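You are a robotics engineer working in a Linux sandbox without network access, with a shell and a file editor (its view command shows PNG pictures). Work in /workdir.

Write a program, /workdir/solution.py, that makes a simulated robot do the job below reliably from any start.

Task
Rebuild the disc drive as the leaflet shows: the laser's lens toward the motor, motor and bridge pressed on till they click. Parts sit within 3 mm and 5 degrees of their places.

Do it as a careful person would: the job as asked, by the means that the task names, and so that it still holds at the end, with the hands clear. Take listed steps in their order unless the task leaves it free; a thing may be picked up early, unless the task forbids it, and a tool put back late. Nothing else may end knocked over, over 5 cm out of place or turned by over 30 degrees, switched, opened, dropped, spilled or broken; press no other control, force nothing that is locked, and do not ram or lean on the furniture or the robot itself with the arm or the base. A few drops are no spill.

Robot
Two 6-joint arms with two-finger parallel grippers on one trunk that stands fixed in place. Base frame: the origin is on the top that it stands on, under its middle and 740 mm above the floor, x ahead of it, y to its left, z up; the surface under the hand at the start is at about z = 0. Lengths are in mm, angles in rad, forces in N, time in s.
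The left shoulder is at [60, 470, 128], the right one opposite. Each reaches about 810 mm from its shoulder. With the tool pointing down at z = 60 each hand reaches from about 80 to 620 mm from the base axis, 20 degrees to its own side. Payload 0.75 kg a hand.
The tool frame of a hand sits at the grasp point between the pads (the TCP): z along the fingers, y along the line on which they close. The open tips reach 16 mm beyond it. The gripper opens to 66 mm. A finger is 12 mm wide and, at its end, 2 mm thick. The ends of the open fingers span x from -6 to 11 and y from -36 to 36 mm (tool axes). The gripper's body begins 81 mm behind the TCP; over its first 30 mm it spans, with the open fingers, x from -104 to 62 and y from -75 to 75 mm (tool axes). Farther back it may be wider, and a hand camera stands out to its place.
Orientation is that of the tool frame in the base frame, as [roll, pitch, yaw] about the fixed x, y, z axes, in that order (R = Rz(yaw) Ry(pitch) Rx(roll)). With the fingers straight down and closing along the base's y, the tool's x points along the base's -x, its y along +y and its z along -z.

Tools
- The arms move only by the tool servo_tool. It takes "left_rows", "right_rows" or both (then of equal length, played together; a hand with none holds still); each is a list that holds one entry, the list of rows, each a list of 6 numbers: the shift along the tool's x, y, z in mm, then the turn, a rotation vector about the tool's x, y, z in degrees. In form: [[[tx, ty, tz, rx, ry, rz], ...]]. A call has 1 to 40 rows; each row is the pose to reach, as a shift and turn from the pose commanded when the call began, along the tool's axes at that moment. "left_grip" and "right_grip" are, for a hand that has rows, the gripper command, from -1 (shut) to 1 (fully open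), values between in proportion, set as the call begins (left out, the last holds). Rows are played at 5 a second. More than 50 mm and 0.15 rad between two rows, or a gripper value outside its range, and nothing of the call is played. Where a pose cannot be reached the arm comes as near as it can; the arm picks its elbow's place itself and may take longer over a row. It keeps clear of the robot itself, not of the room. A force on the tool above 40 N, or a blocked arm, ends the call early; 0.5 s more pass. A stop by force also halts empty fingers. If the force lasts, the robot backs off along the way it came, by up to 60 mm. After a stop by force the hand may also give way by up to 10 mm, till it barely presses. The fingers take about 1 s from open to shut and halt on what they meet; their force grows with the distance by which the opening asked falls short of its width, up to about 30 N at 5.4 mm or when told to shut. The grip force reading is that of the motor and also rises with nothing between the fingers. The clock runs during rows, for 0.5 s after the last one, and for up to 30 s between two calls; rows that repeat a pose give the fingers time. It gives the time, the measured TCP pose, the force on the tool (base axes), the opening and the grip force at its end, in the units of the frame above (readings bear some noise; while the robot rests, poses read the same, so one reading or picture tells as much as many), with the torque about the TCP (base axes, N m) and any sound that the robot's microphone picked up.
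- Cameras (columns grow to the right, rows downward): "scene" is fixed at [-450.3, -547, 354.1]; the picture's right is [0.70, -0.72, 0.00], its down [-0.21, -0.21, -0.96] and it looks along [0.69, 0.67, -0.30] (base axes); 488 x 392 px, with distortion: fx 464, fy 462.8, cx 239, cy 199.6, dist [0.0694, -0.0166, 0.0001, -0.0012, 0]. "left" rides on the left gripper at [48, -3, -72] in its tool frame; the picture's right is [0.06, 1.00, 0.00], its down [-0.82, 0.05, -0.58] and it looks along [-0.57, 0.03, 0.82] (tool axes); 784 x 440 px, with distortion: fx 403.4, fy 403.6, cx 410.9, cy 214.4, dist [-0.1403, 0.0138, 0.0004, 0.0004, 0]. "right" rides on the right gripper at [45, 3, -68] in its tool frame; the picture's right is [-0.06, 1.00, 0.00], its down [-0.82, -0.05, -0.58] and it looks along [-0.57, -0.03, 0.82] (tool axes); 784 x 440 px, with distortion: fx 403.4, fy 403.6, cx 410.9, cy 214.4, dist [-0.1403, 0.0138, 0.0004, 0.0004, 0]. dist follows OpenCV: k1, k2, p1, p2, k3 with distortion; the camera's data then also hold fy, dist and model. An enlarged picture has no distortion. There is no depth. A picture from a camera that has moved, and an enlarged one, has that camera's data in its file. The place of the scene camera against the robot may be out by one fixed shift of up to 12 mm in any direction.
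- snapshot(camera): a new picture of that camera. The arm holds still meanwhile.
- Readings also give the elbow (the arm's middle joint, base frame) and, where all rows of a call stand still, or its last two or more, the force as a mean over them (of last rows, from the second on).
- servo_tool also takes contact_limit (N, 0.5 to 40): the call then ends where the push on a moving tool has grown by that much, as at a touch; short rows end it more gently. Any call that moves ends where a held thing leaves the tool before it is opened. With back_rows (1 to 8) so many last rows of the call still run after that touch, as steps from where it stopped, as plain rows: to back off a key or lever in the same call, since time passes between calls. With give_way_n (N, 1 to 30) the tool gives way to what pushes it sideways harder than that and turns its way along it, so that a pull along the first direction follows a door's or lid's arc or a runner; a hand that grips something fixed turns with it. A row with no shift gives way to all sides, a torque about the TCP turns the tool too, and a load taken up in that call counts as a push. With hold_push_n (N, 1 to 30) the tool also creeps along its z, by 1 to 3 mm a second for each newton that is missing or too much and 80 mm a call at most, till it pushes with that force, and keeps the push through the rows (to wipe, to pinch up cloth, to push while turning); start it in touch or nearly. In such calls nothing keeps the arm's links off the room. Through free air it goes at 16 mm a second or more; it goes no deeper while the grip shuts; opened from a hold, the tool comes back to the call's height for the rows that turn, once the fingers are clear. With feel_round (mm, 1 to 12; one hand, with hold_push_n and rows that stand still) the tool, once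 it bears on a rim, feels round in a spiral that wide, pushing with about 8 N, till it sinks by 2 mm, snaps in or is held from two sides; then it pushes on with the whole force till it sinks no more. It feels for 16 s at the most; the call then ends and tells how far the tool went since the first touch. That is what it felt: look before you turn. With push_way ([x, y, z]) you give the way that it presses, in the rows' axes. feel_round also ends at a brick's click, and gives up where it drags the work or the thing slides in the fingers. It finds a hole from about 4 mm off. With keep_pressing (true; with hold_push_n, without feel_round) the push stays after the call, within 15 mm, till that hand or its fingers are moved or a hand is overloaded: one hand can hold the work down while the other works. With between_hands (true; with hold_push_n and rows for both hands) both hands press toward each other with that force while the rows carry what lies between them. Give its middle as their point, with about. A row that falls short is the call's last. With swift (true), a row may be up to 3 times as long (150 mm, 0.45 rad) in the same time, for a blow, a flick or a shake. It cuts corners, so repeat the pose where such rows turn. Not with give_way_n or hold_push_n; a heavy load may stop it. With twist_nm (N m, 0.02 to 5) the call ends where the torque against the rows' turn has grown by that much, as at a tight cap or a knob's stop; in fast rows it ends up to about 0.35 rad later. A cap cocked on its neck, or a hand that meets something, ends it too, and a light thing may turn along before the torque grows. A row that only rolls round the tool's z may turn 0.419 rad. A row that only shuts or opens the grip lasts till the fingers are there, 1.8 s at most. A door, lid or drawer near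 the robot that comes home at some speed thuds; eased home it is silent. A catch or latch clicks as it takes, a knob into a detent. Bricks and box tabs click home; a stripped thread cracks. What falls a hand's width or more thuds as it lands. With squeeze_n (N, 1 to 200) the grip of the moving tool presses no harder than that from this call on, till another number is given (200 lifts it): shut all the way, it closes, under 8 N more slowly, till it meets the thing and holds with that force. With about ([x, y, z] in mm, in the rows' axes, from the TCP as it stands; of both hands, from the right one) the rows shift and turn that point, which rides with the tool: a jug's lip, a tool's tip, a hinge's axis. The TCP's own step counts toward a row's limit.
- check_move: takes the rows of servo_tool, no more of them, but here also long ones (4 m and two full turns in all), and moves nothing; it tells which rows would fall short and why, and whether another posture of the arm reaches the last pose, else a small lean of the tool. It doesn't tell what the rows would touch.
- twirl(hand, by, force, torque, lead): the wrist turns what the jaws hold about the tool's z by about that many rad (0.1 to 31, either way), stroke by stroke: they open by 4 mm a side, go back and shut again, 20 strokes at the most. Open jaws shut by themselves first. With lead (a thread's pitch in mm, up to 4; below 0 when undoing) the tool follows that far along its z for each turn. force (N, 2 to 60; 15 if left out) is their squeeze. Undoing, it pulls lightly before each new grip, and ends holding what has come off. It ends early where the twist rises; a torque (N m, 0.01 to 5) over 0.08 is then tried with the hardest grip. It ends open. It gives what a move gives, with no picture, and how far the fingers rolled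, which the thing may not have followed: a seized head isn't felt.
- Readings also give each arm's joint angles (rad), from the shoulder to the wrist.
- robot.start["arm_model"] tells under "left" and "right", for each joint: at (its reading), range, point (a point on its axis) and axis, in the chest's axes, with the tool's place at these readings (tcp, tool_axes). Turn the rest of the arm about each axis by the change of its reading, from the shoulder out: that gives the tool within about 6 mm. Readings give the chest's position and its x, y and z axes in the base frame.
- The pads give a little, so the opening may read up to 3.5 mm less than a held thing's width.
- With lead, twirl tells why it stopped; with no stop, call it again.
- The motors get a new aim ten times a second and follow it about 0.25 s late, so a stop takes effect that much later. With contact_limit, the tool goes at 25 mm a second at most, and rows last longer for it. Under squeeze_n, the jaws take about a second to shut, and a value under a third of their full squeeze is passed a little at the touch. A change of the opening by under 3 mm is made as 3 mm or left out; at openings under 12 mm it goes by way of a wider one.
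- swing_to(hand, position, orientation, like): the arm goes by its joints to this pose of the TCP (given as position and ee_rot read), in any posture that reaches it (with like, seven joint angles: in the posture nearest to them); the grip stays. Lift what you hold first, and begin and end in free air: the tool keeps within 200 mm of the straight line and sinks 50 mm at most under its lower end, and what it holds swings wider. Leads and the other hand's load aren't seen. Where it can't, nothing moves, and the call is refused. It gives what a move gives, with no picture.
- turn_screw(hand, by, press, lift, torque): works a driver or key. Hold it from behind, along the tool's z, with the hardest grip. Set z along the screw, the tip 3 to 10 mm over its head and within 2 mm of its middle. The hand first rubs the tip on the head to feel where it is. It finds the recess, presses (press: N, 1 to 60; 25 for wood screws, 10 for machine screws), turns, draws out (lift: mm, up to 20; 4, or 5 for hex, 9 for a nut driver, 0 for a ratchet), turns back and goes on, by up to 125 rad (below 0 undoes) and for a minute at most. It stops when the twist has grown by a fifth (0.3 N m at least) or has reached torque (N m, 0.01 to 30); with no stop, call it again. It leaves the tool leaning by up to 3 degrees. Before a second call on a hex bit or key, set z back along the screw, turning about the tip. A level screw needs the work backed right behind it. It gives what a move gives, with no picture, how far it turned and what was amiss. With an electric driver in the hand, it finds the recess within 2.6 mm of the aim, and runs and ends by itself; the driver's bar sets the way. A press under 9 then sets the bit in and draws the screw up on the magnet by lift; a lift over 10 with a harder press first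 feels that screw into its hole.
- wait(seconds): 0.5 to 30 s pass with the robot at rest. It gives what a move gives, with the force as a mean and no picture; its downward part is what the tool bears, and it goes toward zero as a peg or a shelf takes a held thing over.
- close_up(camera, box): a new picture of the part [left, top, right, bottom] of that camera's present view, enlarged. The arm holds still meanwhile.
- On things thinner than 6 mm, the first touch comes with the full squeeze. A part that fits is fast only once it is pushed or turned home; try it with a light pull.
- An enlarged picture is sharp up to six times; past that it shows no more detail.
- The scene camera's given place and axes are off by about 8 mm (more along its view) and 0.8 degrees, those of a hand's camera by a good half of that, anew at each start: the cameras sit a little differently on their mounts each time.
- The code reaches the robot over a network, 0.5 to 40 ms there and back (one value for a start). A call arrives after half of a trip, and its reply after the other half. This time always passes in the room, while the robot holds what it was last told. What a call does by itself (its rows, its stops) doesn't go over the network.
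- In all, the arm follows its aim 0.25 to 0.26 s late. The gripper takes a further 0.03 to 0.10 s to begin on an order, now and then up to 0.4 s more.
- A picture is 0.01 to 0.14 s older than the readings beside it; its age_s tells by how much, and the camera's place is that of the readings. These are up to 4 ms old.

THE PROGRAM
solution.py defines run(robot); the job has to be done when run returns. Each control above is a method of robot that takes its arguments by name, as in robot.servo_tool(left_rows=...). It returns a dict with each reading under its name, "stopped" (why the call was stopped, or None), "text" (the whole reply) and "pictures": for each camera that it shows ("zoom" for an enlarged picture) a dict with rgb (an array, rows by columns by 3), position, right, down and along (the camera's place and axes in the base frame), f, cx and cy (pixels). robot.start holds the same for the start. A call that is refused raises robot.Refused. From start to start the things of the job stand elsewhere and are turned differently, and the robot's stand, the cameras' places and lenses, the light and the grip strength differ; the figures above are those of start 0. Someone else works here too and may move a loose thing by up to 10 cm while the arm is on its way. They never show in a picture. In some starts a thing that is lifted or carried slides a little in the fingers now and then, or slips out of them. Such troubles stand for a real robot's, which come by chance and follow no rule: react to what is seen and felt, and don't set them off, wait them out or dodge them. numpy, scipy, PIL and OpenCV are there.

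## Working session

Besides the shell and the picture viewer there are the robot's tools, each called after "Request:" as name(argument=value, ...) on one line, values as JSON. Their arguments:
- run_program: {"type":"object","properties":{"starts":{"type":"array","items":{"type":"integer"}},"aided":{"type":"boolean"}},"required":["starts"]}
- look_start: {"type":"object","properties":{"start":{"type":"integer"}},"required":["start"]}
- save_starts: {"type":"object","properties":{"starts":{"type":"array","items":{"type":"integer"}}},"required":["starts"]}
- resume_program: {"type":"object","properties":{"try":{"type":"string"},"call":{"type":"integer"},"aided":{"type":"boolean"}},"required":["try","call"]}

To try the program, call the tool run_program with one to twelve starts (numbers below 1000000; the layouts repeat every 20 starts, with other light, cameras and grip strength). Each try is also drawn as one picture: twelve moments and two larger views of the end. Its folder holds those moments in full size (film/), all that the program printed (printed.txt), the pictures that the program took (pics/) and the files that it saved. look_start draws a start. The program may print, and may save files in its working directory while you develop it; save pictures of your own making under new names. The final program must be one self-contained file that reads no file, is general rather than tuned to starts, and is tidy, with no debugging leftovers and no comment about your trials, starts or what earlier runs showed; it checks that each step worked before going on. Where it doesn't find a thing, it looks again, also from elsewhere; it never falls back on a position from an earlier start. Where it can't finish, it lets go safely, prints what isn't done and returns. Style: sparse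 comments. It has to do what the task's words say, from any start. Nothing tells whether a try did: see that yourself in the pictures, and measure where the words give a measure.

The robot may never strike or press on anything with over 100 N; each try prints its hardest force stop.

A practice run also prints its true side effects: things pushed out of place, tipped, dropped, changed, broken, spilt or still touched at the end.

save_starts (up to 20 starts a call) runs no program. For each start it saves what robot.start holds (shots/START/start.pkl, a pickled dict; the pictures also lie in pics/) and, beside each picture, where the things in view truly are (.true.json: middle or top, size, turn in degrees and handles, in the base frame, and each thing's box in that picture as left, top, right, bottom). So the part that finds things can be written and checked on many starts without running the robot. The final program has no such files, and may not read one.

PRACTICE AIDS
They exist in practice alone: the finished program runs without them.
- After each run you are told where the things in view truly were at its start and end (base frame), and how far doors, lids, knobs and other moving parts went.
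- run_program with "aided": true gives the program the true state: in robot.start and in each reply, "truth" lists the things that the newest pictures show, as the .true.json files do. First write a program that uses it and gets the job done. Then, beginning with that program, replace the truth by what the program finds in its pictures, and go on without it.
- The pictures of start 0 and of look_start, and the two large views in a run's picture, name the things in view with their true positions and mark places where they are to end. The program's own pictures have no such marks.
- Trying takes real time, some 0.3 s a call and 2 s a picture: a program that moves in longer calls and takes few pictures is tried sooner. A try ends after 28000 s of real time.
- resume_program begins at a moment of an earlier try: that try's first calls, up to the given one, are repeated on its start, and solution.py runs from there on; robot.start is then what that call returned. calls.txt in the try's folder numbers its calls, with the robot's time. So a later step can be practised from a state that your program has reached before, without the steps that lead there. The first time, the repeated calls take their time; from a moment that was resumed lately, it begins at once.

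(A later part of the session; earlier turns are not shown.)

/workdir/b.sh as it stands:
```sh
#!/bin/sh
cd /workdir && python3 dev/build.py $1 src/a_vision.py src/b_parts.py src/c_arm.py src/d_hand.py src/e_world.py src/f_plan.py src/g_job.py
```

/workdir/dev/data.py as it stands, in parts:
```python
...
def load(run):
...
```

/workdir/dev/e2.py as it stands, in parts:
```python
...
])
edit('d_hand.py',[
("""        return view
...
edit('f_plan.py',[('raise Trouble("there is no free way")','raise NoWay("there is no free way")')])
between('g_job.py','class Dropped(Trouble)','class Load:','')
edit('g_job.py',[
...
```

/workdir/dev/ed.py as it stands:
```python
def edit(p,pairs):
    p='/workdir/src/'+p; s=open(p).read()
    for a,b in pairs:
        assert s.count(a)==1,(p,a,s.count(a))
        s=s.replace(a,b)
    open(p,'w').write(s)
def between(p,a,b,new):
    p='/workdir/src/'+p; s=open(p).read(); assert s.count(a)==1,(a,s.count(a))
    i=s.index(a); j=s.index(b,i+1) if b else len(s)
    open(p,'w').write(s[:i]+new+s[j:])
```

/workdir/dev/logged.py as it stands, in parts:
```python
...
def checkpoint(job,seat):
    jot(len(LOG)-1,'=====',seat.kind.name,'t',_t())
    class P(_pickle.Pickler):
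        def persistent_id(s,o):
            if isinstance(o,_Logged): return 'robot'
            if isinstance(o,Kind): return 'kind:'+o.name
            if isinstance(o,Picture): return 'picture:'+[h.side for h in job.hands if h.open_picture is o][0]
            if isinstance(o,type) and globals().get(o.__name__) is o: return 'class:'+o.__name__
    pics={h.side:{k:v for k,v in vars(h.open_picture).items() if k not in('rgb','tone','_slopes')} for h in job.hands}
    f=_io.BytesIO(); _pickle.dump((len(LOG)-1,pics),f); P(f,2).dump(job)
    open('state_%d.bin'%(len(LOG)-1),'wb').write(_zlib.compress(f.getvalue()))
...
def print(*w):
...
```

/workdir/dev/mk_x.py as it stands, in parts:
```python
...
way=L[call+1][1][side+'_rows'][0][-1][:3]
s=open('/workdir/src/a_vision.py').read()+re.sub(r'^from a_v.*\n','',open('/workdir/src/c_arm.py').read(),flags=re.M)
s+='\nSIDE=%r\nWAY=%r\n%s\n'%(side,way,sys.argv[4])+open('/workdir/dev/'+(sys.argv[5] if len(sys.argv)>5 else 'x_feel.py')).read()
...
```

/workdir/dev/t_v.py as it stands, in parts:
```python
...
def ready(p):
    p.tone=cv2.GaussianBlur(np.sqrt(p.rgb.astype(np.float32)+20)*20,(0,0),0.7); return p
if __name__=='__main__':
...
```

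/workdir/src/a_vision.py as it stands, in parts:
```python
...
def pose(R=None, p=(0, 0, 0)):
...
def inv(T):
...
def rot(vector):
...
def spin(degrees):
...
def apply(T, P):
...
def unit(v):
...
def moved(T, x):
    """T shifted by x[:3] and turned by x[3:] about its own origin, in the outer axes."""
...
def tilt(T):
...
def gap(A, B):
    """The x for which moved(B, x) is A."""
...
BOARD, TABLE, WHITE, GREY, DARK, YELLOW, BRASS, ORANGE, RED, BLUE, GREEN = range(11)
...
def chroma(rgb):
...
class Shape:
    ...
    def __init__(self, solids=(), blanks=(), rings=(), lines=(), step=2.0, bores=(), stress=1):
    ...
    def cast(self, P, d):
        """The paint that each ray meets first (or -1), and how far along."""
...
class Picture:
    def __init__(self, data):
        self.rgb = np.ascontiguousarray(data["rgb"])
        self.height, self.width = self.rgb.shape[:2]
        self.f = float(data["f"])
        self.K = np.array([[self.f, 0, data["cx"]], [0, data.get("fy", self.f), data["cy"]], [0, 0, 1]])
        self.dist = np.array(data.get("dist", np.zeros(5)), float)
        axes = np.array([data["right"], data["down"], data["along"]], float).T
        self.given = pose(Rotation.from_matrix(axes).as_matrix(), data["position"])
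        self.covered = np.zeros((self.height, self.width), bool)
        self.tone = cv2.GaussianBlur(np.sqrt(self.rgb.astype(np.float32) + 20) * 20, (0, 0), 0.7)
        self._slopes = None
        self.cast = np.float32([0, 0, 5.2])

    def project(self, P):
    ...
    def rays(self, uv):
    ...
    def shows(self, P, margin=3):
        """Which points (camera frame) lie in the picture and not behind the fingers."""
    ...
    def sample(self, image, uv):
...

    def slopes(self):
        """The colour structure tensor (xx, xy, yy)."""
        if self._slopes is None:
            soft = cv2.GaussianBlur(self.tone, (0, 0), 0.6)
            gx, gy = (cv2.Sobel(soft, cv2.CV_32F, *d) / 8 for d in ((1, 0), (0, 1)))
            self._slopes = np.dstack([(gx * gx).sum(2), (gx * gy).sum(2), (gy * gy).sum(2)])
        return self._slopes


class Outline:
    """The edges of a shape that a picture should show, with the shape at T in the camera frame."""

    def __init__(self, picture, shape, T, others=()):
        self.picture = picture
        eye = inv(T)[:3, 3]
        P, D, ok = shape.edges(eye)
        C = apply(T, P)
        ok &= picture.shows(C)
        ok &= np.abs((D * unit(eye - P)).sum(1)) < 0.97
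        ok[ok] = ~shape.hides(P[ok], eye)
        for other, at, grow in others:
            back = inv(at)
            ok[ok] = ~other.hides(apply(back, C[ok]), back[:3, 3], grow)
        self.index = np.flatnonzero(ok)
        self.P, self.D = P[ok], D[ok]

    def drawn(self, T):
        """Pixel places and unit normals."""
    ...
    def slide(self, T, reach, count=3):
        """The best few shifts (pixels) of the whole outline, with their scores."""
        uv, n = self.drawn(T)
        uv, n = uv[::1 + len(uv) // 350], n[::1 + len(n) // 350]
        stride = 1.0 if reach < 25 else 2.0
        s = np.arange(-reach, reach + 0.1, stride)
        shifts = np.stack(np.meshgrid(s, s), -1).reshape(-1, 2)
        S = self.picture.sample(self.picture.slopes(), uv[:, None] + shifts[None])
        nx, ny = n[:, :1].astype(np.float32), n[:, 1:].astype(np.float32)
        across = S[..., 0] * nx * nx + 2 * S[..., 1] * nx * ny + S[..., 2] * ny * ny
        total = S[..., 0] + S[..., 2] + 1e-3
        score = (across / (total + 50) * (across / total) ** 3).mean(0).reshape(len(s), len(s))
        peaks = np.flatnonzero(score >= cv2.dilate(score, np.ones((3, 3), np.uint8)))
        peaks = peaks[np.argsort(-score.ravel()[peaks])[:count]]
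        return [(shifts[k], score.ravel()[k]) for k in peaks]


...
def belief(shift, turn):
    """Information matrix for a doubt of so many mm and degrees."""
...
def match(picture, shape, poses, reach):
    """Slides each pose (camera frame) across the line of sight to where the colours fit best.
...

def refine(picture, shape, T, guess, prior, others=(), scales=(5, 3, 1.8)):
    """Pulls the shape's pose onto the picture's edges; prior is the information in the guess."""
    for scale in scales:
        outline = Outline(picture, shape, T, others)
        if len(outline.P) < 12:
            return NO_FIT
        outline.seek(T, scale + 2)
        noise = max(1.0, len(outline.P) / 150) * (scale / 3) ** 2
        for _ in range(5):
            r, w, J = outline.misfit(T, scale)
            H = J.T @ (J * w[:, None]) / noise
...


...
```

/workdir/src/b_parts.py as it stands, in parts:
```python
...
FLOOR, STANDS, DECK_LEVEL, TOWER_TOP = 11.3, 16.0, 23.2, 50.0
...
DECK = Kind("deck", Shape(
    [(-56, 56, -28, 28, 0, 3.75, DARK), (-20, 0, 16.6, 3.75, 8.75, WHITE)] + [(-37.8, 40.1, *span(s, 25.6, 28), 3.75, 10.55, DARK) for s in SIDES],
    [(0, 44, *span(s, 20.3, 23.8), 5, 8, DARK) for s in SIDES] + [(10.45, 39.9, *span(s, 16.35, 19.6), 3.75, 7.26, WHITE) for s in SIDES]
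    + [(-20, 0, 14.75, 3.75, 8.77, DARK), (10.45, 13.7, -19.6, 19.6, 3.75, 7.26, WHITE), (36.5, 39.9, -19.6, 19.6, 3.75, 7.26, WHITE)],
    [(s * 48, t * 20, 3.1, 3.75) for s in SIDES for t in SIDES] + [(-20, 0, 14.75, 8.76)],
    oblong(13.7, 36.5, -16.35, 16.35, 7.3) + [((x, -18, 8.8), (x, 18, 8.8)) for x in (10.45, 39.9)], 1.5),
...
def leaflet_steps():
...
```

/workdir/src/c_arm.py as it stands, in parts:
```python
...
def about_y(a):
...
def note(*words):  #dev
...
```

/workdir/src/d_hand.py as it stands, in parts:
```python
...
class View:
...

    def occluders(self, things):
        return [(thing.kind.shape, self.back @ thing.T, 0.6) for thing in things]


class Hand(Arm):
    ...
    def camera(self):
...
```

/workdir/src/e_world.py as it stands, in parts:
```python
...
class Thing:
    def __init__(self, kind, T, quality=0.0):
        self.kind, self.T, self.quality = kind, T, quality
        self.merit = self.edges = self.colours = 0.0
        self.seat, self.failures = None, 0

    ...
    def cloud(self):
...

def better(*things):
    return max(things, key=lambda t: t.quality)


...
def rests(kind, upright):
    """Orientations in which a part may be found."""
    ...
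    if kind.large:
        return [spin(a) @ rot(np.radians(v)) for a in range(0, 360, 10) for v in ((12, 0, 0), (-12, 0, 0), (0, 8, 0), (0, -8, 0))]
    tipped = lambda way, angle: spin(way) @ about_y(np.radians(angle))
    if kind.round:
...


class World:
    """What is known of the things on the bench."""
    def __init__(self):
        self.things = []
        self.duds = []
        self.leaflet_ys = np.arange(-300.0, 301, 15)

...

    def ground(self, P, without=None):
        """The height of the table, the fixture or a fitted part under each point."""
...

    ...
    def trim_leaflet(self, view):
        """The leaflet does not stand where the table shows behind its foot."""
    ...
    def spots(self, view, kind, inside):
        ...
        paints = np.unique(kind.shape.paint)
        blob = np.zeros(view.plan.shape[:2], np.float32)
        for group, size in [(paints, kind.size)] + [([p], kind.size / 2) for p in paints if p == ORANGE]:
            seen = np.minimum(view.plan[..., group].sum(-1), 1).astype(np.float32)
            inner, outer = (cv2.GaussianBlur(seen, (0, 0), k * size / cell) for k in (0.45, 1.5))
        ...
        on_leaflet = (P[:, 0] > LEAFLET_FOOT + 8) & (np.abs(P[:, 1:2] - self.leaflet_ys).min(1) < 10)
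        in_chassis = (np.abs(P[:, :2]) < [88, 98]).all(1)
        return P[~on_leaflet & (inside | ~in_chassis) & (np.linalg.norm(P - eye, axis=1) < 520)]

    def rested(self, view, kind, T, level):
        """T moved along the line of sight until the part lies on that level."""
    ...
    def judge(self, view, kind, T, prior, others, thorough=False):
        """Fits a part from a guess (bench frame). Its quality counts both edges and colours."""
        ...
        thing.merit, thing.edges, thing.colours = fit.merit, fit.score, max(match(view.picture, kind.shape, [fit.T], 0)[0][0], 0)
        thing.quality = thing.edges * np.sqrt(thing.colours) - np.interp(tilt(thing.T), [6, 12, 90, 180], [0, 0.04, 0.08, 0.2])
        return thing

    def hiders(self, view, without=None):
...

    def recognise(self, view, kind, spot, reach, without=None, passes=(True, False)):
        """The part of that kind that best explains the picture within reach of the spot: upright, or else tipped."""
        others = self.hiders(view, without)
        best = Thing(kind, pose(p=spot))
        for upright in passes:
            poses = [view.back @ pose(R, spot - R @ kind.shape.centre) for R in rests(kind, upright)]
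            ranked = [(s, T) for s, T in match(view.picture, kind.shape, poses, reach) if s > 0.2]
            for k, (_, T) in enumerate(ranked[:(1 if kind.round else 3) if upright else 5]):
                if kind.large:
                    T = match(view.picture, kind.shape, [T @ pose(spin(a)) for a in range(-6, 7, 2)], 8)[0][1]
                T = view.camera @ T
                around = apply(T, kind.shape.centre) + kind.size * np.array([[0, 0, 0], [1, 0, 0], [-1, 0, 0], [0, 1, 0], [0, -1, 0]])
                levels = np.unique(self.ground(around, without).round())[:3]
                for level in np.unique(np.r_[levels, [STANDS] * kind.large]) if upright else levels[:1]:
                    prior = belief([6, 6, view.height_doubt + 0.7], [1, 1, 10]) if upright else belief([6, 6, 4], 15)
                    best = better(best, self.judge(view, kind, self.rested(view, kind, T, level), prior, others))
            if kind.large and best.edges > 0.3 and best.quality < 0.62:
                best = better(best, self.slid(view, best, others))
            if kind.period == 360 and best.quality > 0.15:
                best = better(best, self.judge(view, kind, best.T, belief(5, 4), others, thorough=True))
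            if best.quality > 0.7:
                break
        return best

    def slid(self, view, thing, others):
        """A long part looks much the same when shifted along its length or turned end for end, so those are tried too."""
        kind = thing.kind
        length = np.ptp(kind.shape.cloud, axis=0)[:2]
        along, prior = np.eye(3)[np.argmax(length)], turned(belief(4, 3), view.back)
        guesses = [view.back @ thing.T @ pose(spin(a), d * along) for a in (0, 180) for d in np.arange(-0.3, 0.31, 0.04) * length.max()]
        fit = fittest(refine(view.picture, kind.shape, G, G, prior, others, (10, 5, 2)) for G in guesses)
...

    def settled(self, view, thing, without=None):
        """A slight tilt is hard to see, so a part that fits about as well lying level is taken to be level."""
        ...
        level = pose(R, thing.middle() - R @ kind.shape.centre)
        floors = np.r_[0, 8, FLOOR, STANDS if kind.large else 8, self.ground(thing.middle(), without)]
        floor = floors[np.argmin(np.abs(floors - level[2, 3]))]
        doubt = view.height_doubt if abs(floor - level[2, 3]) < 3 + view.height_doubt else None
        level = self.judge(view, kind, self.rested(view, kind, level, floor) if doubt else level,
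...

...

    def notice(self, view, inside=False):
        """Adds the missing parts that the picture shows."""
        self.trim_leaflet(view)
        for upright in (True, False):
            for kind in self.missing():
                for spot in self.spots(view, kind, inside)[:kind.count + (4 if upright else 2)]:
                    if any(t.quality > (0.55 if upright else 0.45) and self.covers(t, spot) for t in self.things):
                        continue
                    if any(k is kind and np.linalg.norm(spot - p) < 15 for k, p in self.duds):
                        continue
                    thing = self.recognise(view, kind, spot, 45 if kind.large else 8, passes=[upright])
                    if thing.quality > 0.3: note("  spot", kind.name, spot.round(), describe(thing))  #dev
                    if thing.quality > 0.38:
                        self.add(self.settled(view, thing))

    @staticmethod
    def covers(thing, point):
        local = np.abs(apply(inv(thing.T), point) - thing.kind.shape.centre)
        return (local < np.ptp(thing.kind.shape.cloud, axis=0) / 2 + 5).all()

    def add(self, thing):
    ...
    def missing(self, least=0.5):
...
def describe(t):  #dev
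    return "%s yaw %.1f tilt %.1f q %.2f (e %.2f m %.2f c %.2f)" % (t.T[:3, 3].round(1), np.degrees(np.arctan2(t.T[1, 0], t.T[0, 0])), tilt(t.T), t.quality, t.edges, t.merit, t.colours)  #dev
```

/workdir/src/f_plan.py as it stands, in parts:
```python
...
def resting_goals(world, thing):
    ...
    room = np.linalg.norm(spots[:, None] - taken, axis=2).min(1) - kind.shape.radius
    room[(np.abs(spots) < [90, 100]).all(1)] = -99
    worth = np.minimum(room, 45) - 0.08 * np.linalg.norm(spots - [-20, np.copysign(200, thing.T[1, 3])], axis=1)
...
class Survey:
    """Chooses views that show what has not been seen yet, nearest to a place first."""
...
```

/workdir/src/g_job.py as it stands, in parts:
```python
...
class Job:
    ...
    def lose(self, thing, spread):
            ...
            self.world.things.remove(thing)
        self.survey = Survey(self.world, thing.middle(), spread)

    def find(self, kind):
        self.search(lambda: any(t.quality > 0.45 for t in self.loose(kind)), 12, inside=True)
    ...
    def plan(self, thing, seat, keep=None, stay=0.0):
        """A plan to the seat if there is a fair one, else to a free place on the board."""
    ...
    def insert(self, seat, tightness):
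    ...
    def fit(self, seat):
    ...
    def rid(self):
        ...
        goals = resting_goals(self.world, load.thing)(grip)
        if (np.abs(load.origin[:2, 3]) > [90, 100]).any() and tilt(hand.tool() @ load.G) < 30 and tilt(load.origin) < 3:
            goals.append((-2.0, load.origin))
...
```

```bash
cd /workdir/dev && cat > t_fall2.py <<'E'
from st import *
from t_v import ready
V=pickle.load(open('deckv.pkl','rb'))
kind=DECK
Rs=[spin(a+5)@about_y(np.radians(p))@rot([np.radians(r),0,0]) for a in range(0,360,12) for r in (0,22,-22,44,-44,66,-66) for p in (0,14,-14)]
true=pose(rot([np.radians(34.6),0,0]),[-3.8,33.4,27.5])
def match2(picture, shape, poses, reach, step, mode):
    centre = apply(poses[0], shape.centre)
    u = unit(np.cross([0, 1, 0], centre)); v = unit(np.cross(centre, u))
    inner, extra = int(shape.radius / step + 3.5), int(np.ceil(reach / step))
    s = np.arange(-inner - extra, inner + extra + 1) * step
    grid = centre + s[None, :, None] * u + s[:, None, None] * v
    paints = np.unique(shape.paint)
    seen = np.ascontiguousarray(picture.paints(grid)[..., paints], np.float32)
    F=chroma(picture.sample(cv2.GaussianBlur(picture.rgb,(0,0),1.2),picture.project(grid)))[...,2]
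    vis=picture.shows(grid.reshape(-1,3),1).reshape(F.shape).astype(np.float32)
    ridge=np.clip(cv2.GaussianBlur(F,(0,0),0.7)-cv2.GaussianBlur(F,(0,0),5/step),-0.3,0.3)*vis/0.3
    window = grid[extra:len(s) - extra, extra:len(s) - extra]
    found = []
    for T in poses:
        shift = apply(T, shape.centre) - centre
        paint = shape.cast(inv(T)[:3, 3], (window + shift) @ T[:3, :3])[0].reshape(window.shape[:2])
        rim = (cv2.dilate(np.uint8(paint >= 0), np.ones((5, 5))) > 0) & (paint < 0)
        masks = paint[..., None] == paints
        area = masks.sum((0, 1))
        share = np.sqrt(area) / (np.sqrt(area).sum() + 1e-9)
        if mode==0: other=rim[...,None]
        else: other=(rim|(paint>=0))[...,None]&~masks
        kernel = share * (masks / np.maximum(area, 1) - other / np.maximum(other.sum((0,1)), 1))
        S=cv2.matchTemplate(seen, np.float32(kernel), cv2.TM_CCORR)
        if mode==2:
            w=np.float32(paint==WHITE); k=cv2.GaussianBlur(w,(0,0),1.0)-cv2.GaussianBlur(w,(0,0),5/step)
            S=0.3*S+cv2.matchTemplate(ridge,k/(np.abs(k).sum()+1e-6),cv2.TM_CCORR)
        _, score, _, (i, j) = cv2.minMaxLoc(S)
        found.append((score, pose(T[:3, :3], T[:3, 3] - shift + step * ((i - extra) * u + (j - extra) * v))))
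    return sorted(found, key=lambda pair: -pair[0])
for n,v in sorted(V.items()):
    if n in(311,): continue
    ready(v.picture); spot=np.array([10,50,25.]); line=[]
    poses=[v.back@pose(R,spot-R@kind.shape.centre) for R in Rs]
    for step,mode in((4,0),(4,1),(2.5,1),(2.5,2)):
        t0=time.time(); r=match2(v.picture,kind.shape,poses,60,step,mode)
        c=unit(apply(v.back@true,kind.shape.centre))
        good=[k for k,(s,T) in enumerate(r) if np.linalg.norm(unit(apply(T,kind.shape.centre))-c)*280<9 and np.linalg.norm(gap(v.camera@T,true)[3:])<0.42]
        line.append((good[:2],round(r[good[0]][0],2) if good else None,round(r[0][0],2),round(time.time()-t0)))
    print(n,line)
E
python3 t_fall2.py
```

```text
213 [([], None, 0.34, 2), ([3, 29], 0.28, 0.31, 2), ([4, 6], 0.27, 0.29, 4), ([20, 25], 0.45, 0.54, 4)]
216 [([], None, 0.36, 2), ([39, 78], 0.27, 0.36, 2), ([32, 85], 0.24, 0.3, 4), ([39, 46], 0.39, 0.62, 4)]
219 [([], None, 0.38, 2), ([126, 355], 0.23, 0.37, 2), ([203, 391], 0.19, 0.35, 4), ([73, 98], 0.28, 0.59, 4)]
259 [([], None, 0.33, 2), ([183, 216], 0.22, 0.33, 2), ([60, 87], 0.21, 0.29, 4), ([33, 36], 0.48, 0.73, 4)]
262 [([58], 0.29, 0.38, 2), ([16, 55], 0.29, 0.37, 2), ([22, 46], 0.26, 0.34, 3), ([42, 45], 0.46, 0.75, 4)]
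303 [([], None, 0.38, 2), ([354, 374], 0.21, 0.32, 2), ([100, 109], 0.22, 0.31, 3), ([30, 44], 0.38, 0.63, 4)]
306 [([72, 266], 0.28, 0.34, 2), ([24, 70], 0.28, 0.35, 2), ([28, 31], 0.25, 0.32, 3), ([39, 43], 0.35, 0.57, 4)]
472 [([], None, 0.33, 2), ([], None, 0.33, 2), ([], None, 0.35, 3), ([25, 28], 0.43, 0.69, 4)]
478 [([], None, 0.34, 2), ([], None, 0.32, 2), ([113], 0.19, 0.31, 3), ([25, 26], 0.46, 0.76, 4)]
481 [([], None, 0.39, 2), ([436], 0.21, 0.33, 2), ([], None, 0.29, 3), ([], None, 0.6, 4)]
484 [([2, 5], 0.34, 0.42, 2), ([2, 5], 0.36, 0.42, 2), ([3, 5], 0.32, 0.42, 3), ([27, 29], 0.52, 0.67, 4)]
```

```bash
cd /workdir/dev && cat > t_fall3.py <<'E'
from st import *
from t_v import ready
V=pickle.load(open('deckv.pkl','rb'))
kind=DECK
Rs=[spin(a+4)@about_y(np.radians(p))@rot([np.radians(r),0,0]) for a in range(0,360,8) for r in (0,22,-22,44,-44,66,-66) for p in (0,)]
true=pose(rot([np.radians(34.6),0,0]),[-3.8,33.4,27.5])
def sweep(picture,shape,poses,reach,spread,mode):
    S=picture.slopes(); total=S[...,0]+S[...,2]+1e-3
    maps=[]
    for a in np.arange(12)*np.pi/12:
        nx,ny=np.float32([np.cos(a),np.sin(a)])
        across=S[...,0]*nx*nx+2*S[...,1]*nx*ny+S[...,2]*ny*ny
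        m=across/(total+50)*(across/total)**3*~picture.covered
        m=cv2.GaussianBlur(cv2.dilate(m,np.ones((spread,spread))),(0,0),1.5)
        if mode: m=m-mode*cv2.GaussianBlur(m,(0,0),12)
        maps.append(np.pad(m[::2,::2],400))
    found=[]
    for T in poses:
        o=Outline(picture,shape,T); uv,n=o.drawn(T)
        if len(uv)<30: continue
        scale=apply(T,shape.centre)[2]/picture.f; r=int(reach/scale/2)
        k=1+len(uv)//200; uv=np.int32(uv[::k]/2+400.5); b=np.int32(np.round(np.arctan2(n[::k,1],n[::k,0])/np.pi*12))%12
        sc=sum(maps[c][v-r:v+r+1,u-r:u+r+1] for (u,v),c in zip(uv,b))/len(uv)
        _,s,_,(i,j)=cv2.minMaxLoc(sc)
        found.append((s*min(1,len(o.P)/500)**0.5,moved(T,np.r_[(i-r)*2*scale,(j-r)*2*scale,0,0,0,0])))
    return sorted(found,key=lambda p:-p[0])
for n,v in sorted(V.items()):
    if n in(311,): continue
    ready(v.picture); spot=np.array([10,50,25.]); line=[]
    poses=[v.back@pose(R,spot-R@kind.shape.centre) for R in Rs]
    for spread,mode in((3,0),(5,0),(3,1),(5,1)):
        t0=time.time(); r=sweep(v.picture,kind.shape,poses,60,spread,mode)
        c=unit(apply(v.back@true,kind.shape.centre))
        good=[k for k,(s,T) in enumerate(r) if np.linalg.norm(unit(apply(T,kind.shape.centre))-c)*280<9 and np.linalg.norm(gap(v.camera@T,true)[3:])<0.42]
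        line.append((good[:2],round(r[good[0]][0],2) if good else None,round(r[0][0],2),round(time.time()-t0)))
    print(n,line)
E
python3 t_fall3.py
```

```text
213 [([0, 1], 0.6, 0.6, 2), ([0, 1], 0.71, 0.71, 2), ([0, 2], 0.22, 0.22, 2), ([0, 1], 0.22, 0.22, 1)]
216 [([1, 4], 0.52, 0.52, 1), ([0, 1], 0.64, 0.64, 1), ([5, 8], 0.17, 0.21, 1), ([2, 6], 0.18, 0.19, 1)]
219 [([0, 1], 0.61, 0.61, 1), ([0, 2], 0.73, 0.73, 1), ([2, 5], 0.17, 0.18, 1), ([3, 10], 0.17, 0.19, 1)]
259 [([0, 1], 0.73, 0.73, 1), ([0, 1], 0.82, 0.82, 1), ([0, 1], 0.3, 0.3, 1), ([0, 1], 0.29, 0.29, 1)]
262 [([0, 1], 0.74, 0.74, 1), ([0, 1], 0.84, 0.84, 1), ([0, 1], 0.33, 0.33, 1), ([0, 1], 0.32, 0.32, 1)]
303 [([0, 1], 0.62, 0.62, 1), ([0, 1], 0.74, 0.74, 1), ([0, 1], 0.25, 0.25, 1), ([0, 1], 0.26, 0.26, 1)]
306 [([0, 3], 0.59, 0.59, 1), ([0, 3], 0.72, 0.72, 1), ([25, 55], 0.14, 0.18, 1), ([16, 54], 0.14, 0.17, 1)]
472 [([0, 1], 0.72, 0.72, 1), ([0, 1], 0.79, 0.79, 1), ([0, 1], 0.23, 0.23, 1), ([0, 1], 0.22, 0.22, 1)]
478 [([0, 1], 0.76, 0.76, 1), ([0, 1], 0.85, 0.85, 1), ([0, 1], 0.29, 0.29, 1), ([0, 1], 0.28, 0.28, 1)]
481 [([0, 1], 0.78, 0.78, 1), ([0, 1], 0.87, 0.87, 1), ([0, 1], 0.43, 0.43, 1), ([0, 1], 0.42, 0.42, 1)]
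484 [([0, 1], 0.81, 0.81, 1), ([0, 1], 0.9, 0.9, 1), ([0, 1], 0.37, 0.37, 1), ([0, 1], 0.35, 0.35, 1)]
```

```bash
cd /workdir/dev && python3 - <<'E'
from ed import *
edit('a_vision.py',[('import re\nfrom itertools','import re\nfrom copy import copy\nfrom itertools'),
('''    def __init__(self, picture, shape, T, others=()):
        self.picture = picture
        eye = inv(T)[:3, 3]
        P, D, ok = shape.edges(eye)
        C = apply(T, P)
        ok &= picture.shows(C)
''','''    def __init__(self, picture, shape, T, others=(), whole=False):
        self.picture = picture
        eye = inv(T)[:3, 3]
        P, D, ok = shape.edges(eye)
        C = apply(T, P)
        ok &= picture.shows(C) | whole
'''),
('''        self.index = np.flatnonzero(ok)
''',''),
('''        S = self.picture.sample(self.picture.slopes(), uv[:, None] + shifts[None])
        nx, ny = n[:, :1].astype(np.float32), n[:, 1:].astype(np.float32)
        across = S[..., 0] * nx * nx + 2 * S[..., 1] * nx * ny + S[..., 2] * ny * ny
        total = S[..., 0] + S[..., 2] + 1e-3
        score = (across / (total + 50) * (across / total) ** 3).mean(0).reshape(len(s), len(s))
''','''        S = self.picture.sample(self.picture.slopes(), uv[:, None] + shifts[None])
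        score = edgeness(S, np.float32(n[:, :1]), np.float32(n[:, 1:])).mean(0).reshape(len(s), len(s))
'''),
('''class Outline:''','''def edgeness(S, nx, ny):
    """How plainly the structure tensors show an edge with this normal."""
    across = S[..., 0] * nx * nx + 2 * S[..., 1] * nx * ny + S[..., 2] * ny * ny
    total = S[..., 0] + S[..., 2] + 1e-3
    return across / (total + 50) * (across / total) ** 3


class Outline:'''),
('''def refine(picture''','''def sweep(picture, shape, poses, reach):
    """Like match, but goes by the edges."""
    centre = apply(poses[0], shape.centre)
    middle, scale = picture.project(centre), centre[2] / picture.f
    cell = max(shape.radius / 46 / scale, 1.0)
    extra, half = int(reach / scale / cell), int((1.5 * shape.radius + reach) / scale / cell)
    s = cell * np.arange(-half, half + 1)
    u, v = np.meshgrid(np.float32(middle[0] + s), np.float32(middle[1] + s))
    maps = []
    for a in np.arange(12) * np.pi / 12:
        edges = edgeness(picture.slopes(), *np.float32([np.cos(a), np.sin(a)])) * ~picture.covered
        edges = cv2.GaussianBlur(cv2.dilate(edges, np.ones((int(cell + 0.5) * 2 + 1,) * 2)), (0, 0), 0.75 * cell)
        maps.append(cv2.remap(edges, u, v, cv2.INTER_LINEAR))
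    found = []
    for T in poses:
        uv, n = (a[::1 + len(a) // 200] for a in Outline(picture, shape, T, whole=True).drawn(T))
        cells = np.clip(np.int32((uv - middle) / cell + half + 0.5), extra, 2 * half - extra)
        ways = np.int32(np.round(np.arctan2(n[:, 1], n[:, 0]) * 12 / np.pi)) % 12
        scores = sum(maps[k][j - extra:j + extra + 1, i - extra:i + extra + 1] for (i, j), k in zip(cells, ways))
        _, score, _, place = cv2.minMaxLoc(scores / len(ways))
        ray = picture.rays(middle + cell * (np.array(place) - extra))[0]
        found.append((score, moved(T, np.r_[ray * centre[2] - centre, 0, 0, 0])))
    return sorted(found, key=lambda pair: -pair[0])


def refine(picture''')])
edit('d_hand.py',[('''    def occluders(self, things):''','''    def blanked(self, things):
        """The same view with these things painted out."""
        view = copy(self)
        view.picture, covered = copy(self.picture), np.uint8(self.picture.covered)
        for C in (apply(self.back, thing.cloud()) for thing in things):
            if C[:, 2].min() > 20:
                cv2.fillConvexPoly(covered, cv2.convexHull(np.int32(self.picture.project(C))), 1)
        view.picture.covered = covered > 0
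        return view

    def occluders(self, things):''')])
edit('a_vision.py',[('''        self._slopes = None
''','''        soft = cv2.GaussianBlur(self.tone, (0, 0), 0.6)
        gx, gy = (cv2.Sobel(soft, cv2.CV_32F, *d) / 8 for d in ((1, 0), (0, 1)))
        self.slopes = np.dstack([(gx * gx).sum(2), (gx * gy).sum(2), (gy * gy).sum(2)])
''')])
between('a_vision.py','''
    def slopes(self):''','''

def edgeness''','')
s=open('../src/a_vision.py').read().replace('.slopes()','.slopes'); open('../src/a_vision.py','w').write(s)
E
sed -i "s/if k not in('rgb','tone','_slopes')/if k not in('rgb','tone','slopes')/" logged.py
python3 - <<'E'
s=open('t_v.py').read()
s=s.replace("(0,0),0.7); return p","(0,0),0.7); soft=cv2.GaussianBlur(p.tone,(0,0),0.6); gx,gy=(cv2.Sobel(soft,cv2.CV_32F,*d)/8 for d in((1,0),(0,1))); p.slopes=np.dstack([(gx*gx).sum(2),(gx*gy).sum(2),(gy*gy).sum(2)]); return p")
open('t_v.py','w').write(s)
E
grep -n "index" ../src/*.py *.py | head; sed -n '/def paints/,/^class Outline/p' ../src/a_vision.py
```

```text
../src/e_world.py:87:            x, y = np.meshgrid(np.arange(*AREA[:2], cell), np.arange(*AREA[2:], cell), indexing="ij")
../src/f_plan.py:18:    return P[np.unique(np.floor(P / cell) @ [1e6, 1e3, 1], return_index=True)[1]]
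bundle.py:40:                if len(Pa)==n0: Jt[:,j]=(J[:,:3]*((Pa[o.index]-o.P)@T[:3,:3].T)).sum(1)/0.002
data.py:26:    X,Y=np.meshgrid(xs,ys,indexing='ij')
ed.py:9:    i=s.index(a); j=s.index(b,i+1) if b else len(s)
refit.py:16:                    if len(Pa)==n0: Jt[:,j]=(J[:,:3]*((Pa[o.index]-o.P)@T[:3,:3].T)).sum(1)/0.002
    def paints(self, P):
        """How well the picture shows each paint at a grid of points (camera frame)."""
        F = chroma(self.sample(self.rgb, self.project(P))) - self.cast
        p = (1 + (((F[..., None, :] - HUES[:, :3]) / HUES[:, 3:]) ** 2).sum(-1) / 6) ** -4.5
        p /= p.sum(-1, keepdims=True)
        return p @ LOOKS.T * self.shows(P.reshape(-1, 3), 1).reshape(*P.shape[:2], 1)


def edgeness(S, nx, ny):
    """How plainly the structure tensors show an edge with this normal."""
    across = S[..., 0] * nx * nx + 2 * S[..., 1] * nx * ny + S[..., 2] * ny * ny
    total = S[..., 0] + S[..., 2] + 1e-3
    return across / (total + 50) * (across / total) ** 3


class Outline:
```

```bash
cd /workdir/dev && python3 - <<'E'
from ed import *
edit('e_world.py',[('''        return [spin(a) @ rot(np.radians(v)) for a in range(0, 360, 10) for v in ((12, 0, 0), (-12, 0, 0), (0, 8, 0), (0, -8, 0))]
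''','''        along, across = np.eye(3)[np.argsort(-np.ptp(kind.shape.cloud, axis=0))[:2]]
        slopes = [(roll, 0) for roll in (0, 22, -22, 44, -44, 66, -66)] + [(roll, pitch) for roll in (0, 25, -25) for pitch in (14, -14)]
        return [spin(a) @ rot(np.radians(pitch) * across) @ rot(np.radians(roll) * along) for a in range(0, 360, 8) for roll, pitch in slopes]
'''),
('''def better(*things):''','''def in_chassis(P):
    return (np.abs(P[..., :2]) < [88, 98]).all(-1)


def better(*things):'''),
('''        self.duds = []
''','''        self.duds, self.hints = [], {}
'''),
('''    def ground(self, P''','''    def twins(self, kind, without=None):
        return [t for t in self.others(without) if t.kind is kind and (t.seat or t.quality > 0.55)]

    def ground(self, P'''),
('''        blob = np.zeros(view.plan.shape[:2], np.float32)
''','''        blob = np.zeros(view.plan.shape[:2], np.float32)
        bare = view.blanked(self.twins(kind)).shows(view.floor, 1).reshape(blob.shape)
'''),
('''np.minimum(view.plan[..., group].sum(-1), 1).astype(np.float32)''','''np.minimum(view.plan[..., group].sum(-1), bare).astype(np.float32)'''),
('''        in_chassis = (np.abs(P[:, :2]) < [88, 98]).all(1)
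        return P[~on_leaflet & (inside | ~in_chassis)''','''        return P[~on_leaflet & (inside | ~in_chassis(P))'''),
('''        thing.quality = thing.edges * np.sqrt(thing.colours) - np.interp(tilt(thing.T), [6, 12, 90, 180], [0, 0.04, 0.08, 0.2])
''','''        colours = max(thing.colours, min(3.3 * thing.colours, 0.5)) if kind.large else thing.colours
        lowest, under = thing.cloud()[:, 2].min(), self.ground(thing.cloud()[::9])
        astray = max(min(under.min(), FLOOR) - lowest, lowest - under.max()) - view.height_doubt - 3
        thing.quality = (thing.edges * np.sqrt(colours) - np.clip(0.03 * astray, 0, 0.15)
                         - np.interp(tilt(thing.T), [6, 12, 90, 180], [0, 0.04, 0.08, 0.2]))
''')])
between('e_world.py','    def recognise(','    def slid(','''    def recognise(self, view, kind, spot, reach, without=None, passes=(True, False)):
        """The part of that kind that best explains the picture within reach of the spot: upright, or else tipped."""
        view, others = view.blanked(self.twins(kind, without)), self.hiders(view, without)
        best = Thing(kind, pose(p=spot))
        if apply(view.back, spot)[2] < 40:
            return best
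        for upright in passes:
            poses = [view.back @ pose(R, spot - R @ kind.shape.centre) for R in rests(kind, upright)]
            count, guesses = (1 if kind.round else 3) if upright else 5, []
            if upright or not kind.large:
                guesses = [T for score, T in match(view.picture, kind.shape, poses, reach)[:count] if score > 0.2]
                if kind.large:
                    guesses = [match(view.picture, kind.shape, [T @ pose(spin(a)) for a in range(-6, 7, 2)], 8)[0][1] for T in guesses]
            if in_chassis(spot) or (kind.large and not upright):
                guesses += [T for score, T in sweep(view.picture, kind.shape, poses, reach)[:count] if score > 0.5]
            for T in (view.camera @ T for T in guesses):
                around = apply(T, kind.shape.centre) + kind.size * np.array([[0, 0, 0], [1, 0, 0], [-1, 0, 0], [0, 1, 0], [0, -1, 0]])
                levels = np.unique(self.ground(around, without).round())[:3]
                for level in np.unique(np.r_[levels, [STANDS] * kind.large]) if upright or in_chassis(spot) else levels[:1]:
                    prior = belief([6, 6, view.height_doubt + 0.7], [1, 1, 10]) if upright else belief([6, 6, 4], 15)
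                    best = better(best, self.judge(view, kind, self.rested(view, kind, T, level), prior, others))
            if kind.large and best.edges > 0.3 and best.quality < 0.62:
                best = better(best, self.slid(view, best, others))
            if kind.period == 360 and best.quality > 0.15:
                best = better(best, self.judge(view, kind, best.T, belief(5, 4), others, thorough=True))
            if best.quality > (0.58 if kind.large else 0.7):
                break
        return best

''')
edit('e_world.py',[('''        floors = np.r_[0, 8, FLOOR, STANDS if kind.large else 8, self.ground(thing.middle(), without)]
''','''        floors = self.ground(thing.cloud()[::3], without)
'''),('abs(floor - level[2, 3]) < 3 + view','abs(floor - level[2, 3]) < 4 + view')])
between('e_world.py','    def notice(','    @staticmethod','''    def notice(self, view, inside=False):
        """Adds the missing parts that the picture shows."""
        self.trim_leaflet(view)
        for upright in (True, False):
            for kind in self.missing():
                spots = [(spot, 45 if kind.large else 18 if in_chassis(spot) else 8)
                         for spot in self.spots(view, kind, inside)[:kind.count + (4 if upright else 2)]]
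                if kind in self.hints and view.shows(self.hints[kind], 20).all():
                    spots.insert(0, (self.hints[kind], 60))
                for spot, reach in spots:
                    if reach < 60 and any(not t.seat and t.quality > (0.55 if upright else 0.45) and self.covers(t, spot) for t in self.things):
                        continue
                    thing = self.recognise(view, kind, spot, reach, passes=[upright])
                    if thing.quality > 0.3: note("  spot", kind.name, spot.round(), describe(thing))  #dev
                    if thing.quality > 0.38 and not any(k is kind and np.linalg.norm(thing.middle() - p) < 15 for k, p in self.duds):
                        self.add(self.settled(view, thing))

''')
edit('g_job.py',[('''        self.survey = Survey(self.world, thing.middle(), spread)
''','''        self.survey = Survey(self.world, thing.middle(), spread)
        self.world.hints[thing.kind] = np.r_[thing.middle()[:2], 22]
'''),
('''(np.abs(load.origin[:2, 3]) > [90, 100]).any() and''','''not in_chassis(load.origin[:3, 3]) and''')])
edit('f_plan.py',[('room[(np.abs(spots) < [90, 100]).all(1)] = -99','room[in_chassis(spots)] = -99')])
E
cat > t_fall4.py <<'E'
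from st import *
from t_v import ready
V=pickle.load(open('deckv.pkl','rb'))
for n,v in sorted(V.items()):
    W=World(); W.leaflet_ys=np.arange(-210.,211,15)
    for s in leaflet_steps()[:6]:
        t=Thing(s.kind,s.T,0.8); t.seat=s; W.things.append(t)
    W.hints[DECK]=np.array([10,60,22.]); ready(v.picture); t0=time.time()
    import e_world; e_world.note=lambda *a:None
    W.notice(v,True)
    print(n,round(time.time()-t0))
    for t in W.things:
        if not t.seat: print('    ',t.kind.name,describe(t))
E
python3 t_fall4.py
```

```text
213 37
     bridge [ 85.3 221.   16.2] yaw 0.3 tilt 0.6 q 0.49 (e 0.63 m 0.63 c 0.61)
     motor [-17.8 -94.3   7.9] yaw 0.6 tilt 0.6 q 0.48 (e 0.75 m 0.73 c 0.41)
     disc clamp [ -8.1 120.7   7.8] yaw 5.1 tilt 0.2 q 0.73 (e 0.89 m 0.90 c 0.66)
     deck [-3.7 33.7 26.9] yaw 0.1 tilt 34.7 q 0.39 (e 0.62 m 0.65 c 0.29)
216 35
     bridge [ 90.1 220.   10.1] yaw 0.1 tilt 2.4 q 0.41 (e 0.57 m 0.61 c 0.47)
     laser block [-156.2 -146.7    5.9] yaw 152.2 tilt 18.3 q 0.57 (e 0.84 m 0.71 c 0.55)
     disc clamp [ -7.4 119.7   7.4] yaw -13.1 tilt 0.6 q 0.71 (e 0.84 m 0.84 c 0.73)
     deck [54.  25.9 39.8] yaw 89.6 tilt 57.0 q 0.46 (e 0.75 m 0.70 c 0.15)
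219 35
     disc clamp [ -6.8 119.1   6.6] yaw -8.5 tilt 0.4 q 0.56 (e 0.80 m 0.80 c 0.49)
     laser block [-154.9 -134.5   13.3] yaw 153.2 tilt 18.1 q 0.45 (e 0.90 m 0.87 c 0.30)
259 33
     motor [-10.4  96.6   7.8] yaw 2.1 tilt 0.1 q 0.41 (e 0.69 m 0.68 c 0.34)
     disc clamp [ -7.4 122.1   7.2] yaw -17.8 tilt 0.7 q 0.57 (e 0.81 m 0.81 c 0.50)
     deck [-4.2 33.1 28.2] yaw -0.0 tilt 34.3 q 0.51 (e 0.79 m 0.78 c 0.22)
262 24
     motor [  56.6 -318.6    7.5] yaw 3.6 tilt 0.5 q 0.79 (e 0.87 m 0.87 c 0.81)
     laser block [-156.5 -146.4    3.7] yaw 153.1 tilt 18.1 q 0.70 (e 0.95 m 0.87 c 0.62)
     disc clamp [ -7.7 122.2   7.4] yaw 14.0 tilt 0.2 q 0.45 (e 0.80 m 0.81 c 0.31)
     deck [-3.9 33.7 27.3] yaw -0.3 tilt 34.0 q 0.52 (e 0.81 m 0.80 c 0.32)
303 27
     bridge [ 84.6 220.5  16.7] yaw 0.3 tilt 0.8 q 0.54 (e 0.67 m 0.69 c 0.65)
     laser block [-155.6 -148.5    4.5] yaw 152.0 tilt 21.3 q 0.63 (e 0.88 m 0.76 c 0.59)
     disc clamp [ -7.8 120.3   8. ] yaw -7.3 tilt 0.2 q 0.59 (e 0.83 m 0.82 c 0.51)
     motor [-13.  -94.2  15.1] yaw -67.1 tilt 27.8 q 0.41 (e 0.72 m 0.74 c 0.41)
306 26
     bridge [ 85.2 220.4  16.2] yaw -0.1 tilt 0.3 q 0.46 (e 0.58 m 0.62 c 0.61)
     motor [ -17.4 -107.4    6.5] yaw 4.0 tilt 0.3 q 0.57 (e 0.86 m 0.84 c 0.43)
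     disc clamp [ -7.8 118.8   7. ] yaw 8.4 tilt 0.1 q 0.69 (e 0.85 m 0.85 c 0.66)
     deck [ -9.2 110.3  57. ] yaw 172.8 tilt 60.5 q 0.41 (e 0.67 m 0.54 c 0.16)
311 17
     laser block [-155.8 -147.7    7. ] yaw 153.6 tilt 18.4 q 0.66 (e 0.91 m 0.84 c 0.60)
     deck [-48.3  -6.4  30.1] yaw -90.2 tilt 0.4 q 0.37 (e 0.53 m 0.48 c 0.16)
472 28
     bridge [ 87.2 222.9  13.6] yaw 0.2 tilt 14.1 q 0.64 (e 0.70 m 0.63 c 0.93)
     motor [-20.7  90.5   8.6] yaw 0.3 tilt 0.4 q 0.40 (e 0.76 m 0.72 c 0.28)
     disc clamp [ -8.4 121.6   7.8] yaw -0.6 tilt 0.5 q 0.42 (e 0.75 m 0.77 c 0.31)
     deck [-3.9 33.  28.1] yaw -0.2 tilt 34.1 q 0.58 (e 0.89 m 0.88 c 0.28)
478 33
     bridge [ 81.1 219.5  16.4] yaw 2.6 tilt 0.3 q 0.41 (e 0.58 m 0.61 c 0.41)
     motor [-18.1  92.6   8.3] yaw -4.8 tilt 0.4 q 0.47 (e 0.81 m 0.79 c 0.33)
     disc clamp [ -8.1 121.7   7.5] yaw -5.1 tilt 0.4 q 0.60 (e 0.82 m 0.83 c 0.53)
     deck [-3.9 33.5 27.6] yaw -0.3 tilt 34.6 q 0.56 (e 0.87 m 0.87 c 0.25)
481 35
     deck [-3.2 31.5 21.4] yaw -4.1 tilt 13.8 q 0.41 (e 0.67 m 0.66 c 0.13)
     bridge [ 81.3 215.7  18.6] yaw -1.4 tilt 5.7 q 0.54 (e 0.69 m 0.69 c 0.61)
     disc clamp [ -7.7 121.4   7. ] yaw 7.5 tilt 0.5 q 0.67 (e 0.80 m 0.81 c 0.69)
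484 31
     bridge [ 85.7 220.5  16. ] yaw -0.1 tilt 0.5 q 0.65 (e 0.92 m 0.90 c 0.49)
     deck [-3.2 33.6 28.4] yaw -0.1 tilt 34.7 q 0.53 (e 0.82 m 0.80 c 0.36)
```

```bash
cd /workdir/dev && python3 - <<'E'
from ed import *
edit('e_world.py',[('''        colours = max(thing.colours, min(3.3 * thing.colours, 0.5)) if kind.large else thing.colours
''','''        colours = max(thing.colours, np.interp(thing.colours, [0.1, 0.24], [0, 0.5]) * kind.large)
        thing.shown = fit.count / len(Outline(view.picture, kind.shape, fit.T, whole=True).P)
'''),
('''thing.edges * np.sqrt(colours) - np.clip''','''thing.edges * np.sqrt(colours) * min(thing.shown / (0.5 if kind.large else 0.8), 1) - np.clip'''),
('self.merit = self.edges = self.colours = 0.0','self.merit = self.edges = self.colours = self.shown = 0.0'),
('(e %.2f m %.2f c %.2f)"','(e %.2f m %.2f c %.2f s %.2f)"'),('t.merit, t.colours)  #dev','t.merit, t.colours, getattr(t, "shown", 1))  #dev')])
E
python3 t_fall4.py
```

```text
213 27
     bridge [ 85.3 221.   16.2] yaw 0.3 tilt 0.6 q 0.49 (e 0.63 m 0.63 c 0.61 s 0.56)
     disc clamp [ -8.1 120.7   7.8] yaw 5.1 tilt 0.2 q 0.73 (e 0.89 m 0.90 c 0.66 s 1.00)
     deck [-3.7 33.7 26.9] yaw 0.1 tilt 34.7 q 0.39 (e 0.62 m 0.65 c 0.29 s 0.99)
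216 28
     laser block [-156.2 -146.7    5.9] yaw 152.2 tilt 18.3 q 0.57 (e 0.84 m 0.71 c 0.55 s 0.87)
     disc clamp [ -7.4 119.7   7.4] yaw -13.1 tilt 0.6 q 0.71 (e 0.84 m 0.84 c 0.73 s 1.00)
     deck [52.8 22.3 32.9] yaw -89.4 tilt 66.9 q 0.40 (e 0.76 m 0.59 c 0.22 s 0.57)
219 31
     disc clamp [ -6.8 119.1   6.6] yaw -8.5 tilt 0.4 q 0.56 (e 0.80 m 0.80 c 0.49 s 1.00)
259 33
     disc clamp [ -7.4 122.1   7.2] yaw -17.8 tilt 0.7 q 0.55 (e 0.81 m 0.81 c 0.50 s 0.77)
     deck [-4.4 32.9 28.5] yaw 0.1 tilt 34.4 q 0.46 (e 0.79 m 0.77 c 0.22 s 1.03)
262 24
     motor [  56.6 -318.6    7.5] yaw 3.6 tilt 0.5 q 0.79 (e 0.87 m 0.87 c 0.81 s 1.00)
     laser block [-156.5 -146.4    3.7] yaw 153.1 tilt 18.1 q 0.70 (e 0.95 m 0.87 c 0.62 s 0.95)
     deck [-3.9 33.7 27.3] yaw -0.3 tilt 34.0 q 0.52 (e 0.81 m 0.80 c 0.32 s 0.77)
303 27
     bridge [ 84.6 220.5  16.7] yaw 0.3 tilt 0.8 q 0.54 (e 0.67 m 0.69 c 0.65 s 0.64)
     laser block [-155.6 -148.5    4.5] yaw 152.0 tilt 21.3 q 0.63 (e 0.88 m 0.76 c 0.59 s 1.00)
     disc clamp [ -7.8 120.3   8. ] yaw -7.3 tilt 0.2 q 0.59 (e 0.83 m 0.82 c 0.51 s 0.94)
306 23
     bridge [ 85.2 220.4  16.2] yaw -0.1 tilt 0.3 q 0.46 (e 0.58 m 0.62 c 0.61 s 0.63)
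     disc clamp [ -7.8 118.8   7. ] yaw 8.4 tilt 0.1 q 0.69 (e 0.85 m 0.85 c 0.66 s 1.00)
311 16
     laser block [-155.8 -147.7    7. ] yaw 153.6 tilt 18.4 q 0.66 (e 0.91 m 0.84 c 0.60 s 1.00)
472 29
     bridge [ 87.2 222.9  13.6] yaw 0.2 tilt 14.1 q 0.64 (e 0.70 m 0.63 c 0.93 s 1.00)
     deck [-3.9 33.  28.1] yaw -0.2 tilt 34.1 q 0.58 (e 0.89 m 0.88 c 0.28 s 0.94)
478 27
     disc clamp [ -8.1 121.7   7.5] yaw -5.1 tilt 0.4 q 0.60 (e 0.82 m 0.83 c 0.53 s 0.83)
     deck [-3.9 33.5 27.6] yaw -0.3 tilt 34.6 q 0.56 (e 0.87 m 0.87 c 0.25 s 1.04)
481 38
     bridge [ 81.3 215.7  18.6] yaw -1.4 tilt 5.7 q 0.54 (e 0.69 m 0.69 c 0.61 s 0.50)
     disc clamp [ -7.7 121.4   7. ] yaw 7.5 tilt 0.5 q 0.67 (e 0.80 m 0.81 c 0.69 s 1.00)
484 33
     bridge [ 85.7 220.5  16. ] yaw -0.1 tilt 0.5 q 0.65 (e 0.92 m 0.90 c 0.49 s 0.50)
     deck [-3.2 33.6 28.4] yaw -0.1 tilt 34.7 q 0.53 (e 0.82 m 0.80 c 0.36 s 0.97)
```

```bash
cd /workdir && ./b.sh && cp -r src dev/old/src_018
```

```text
2115 lines
```

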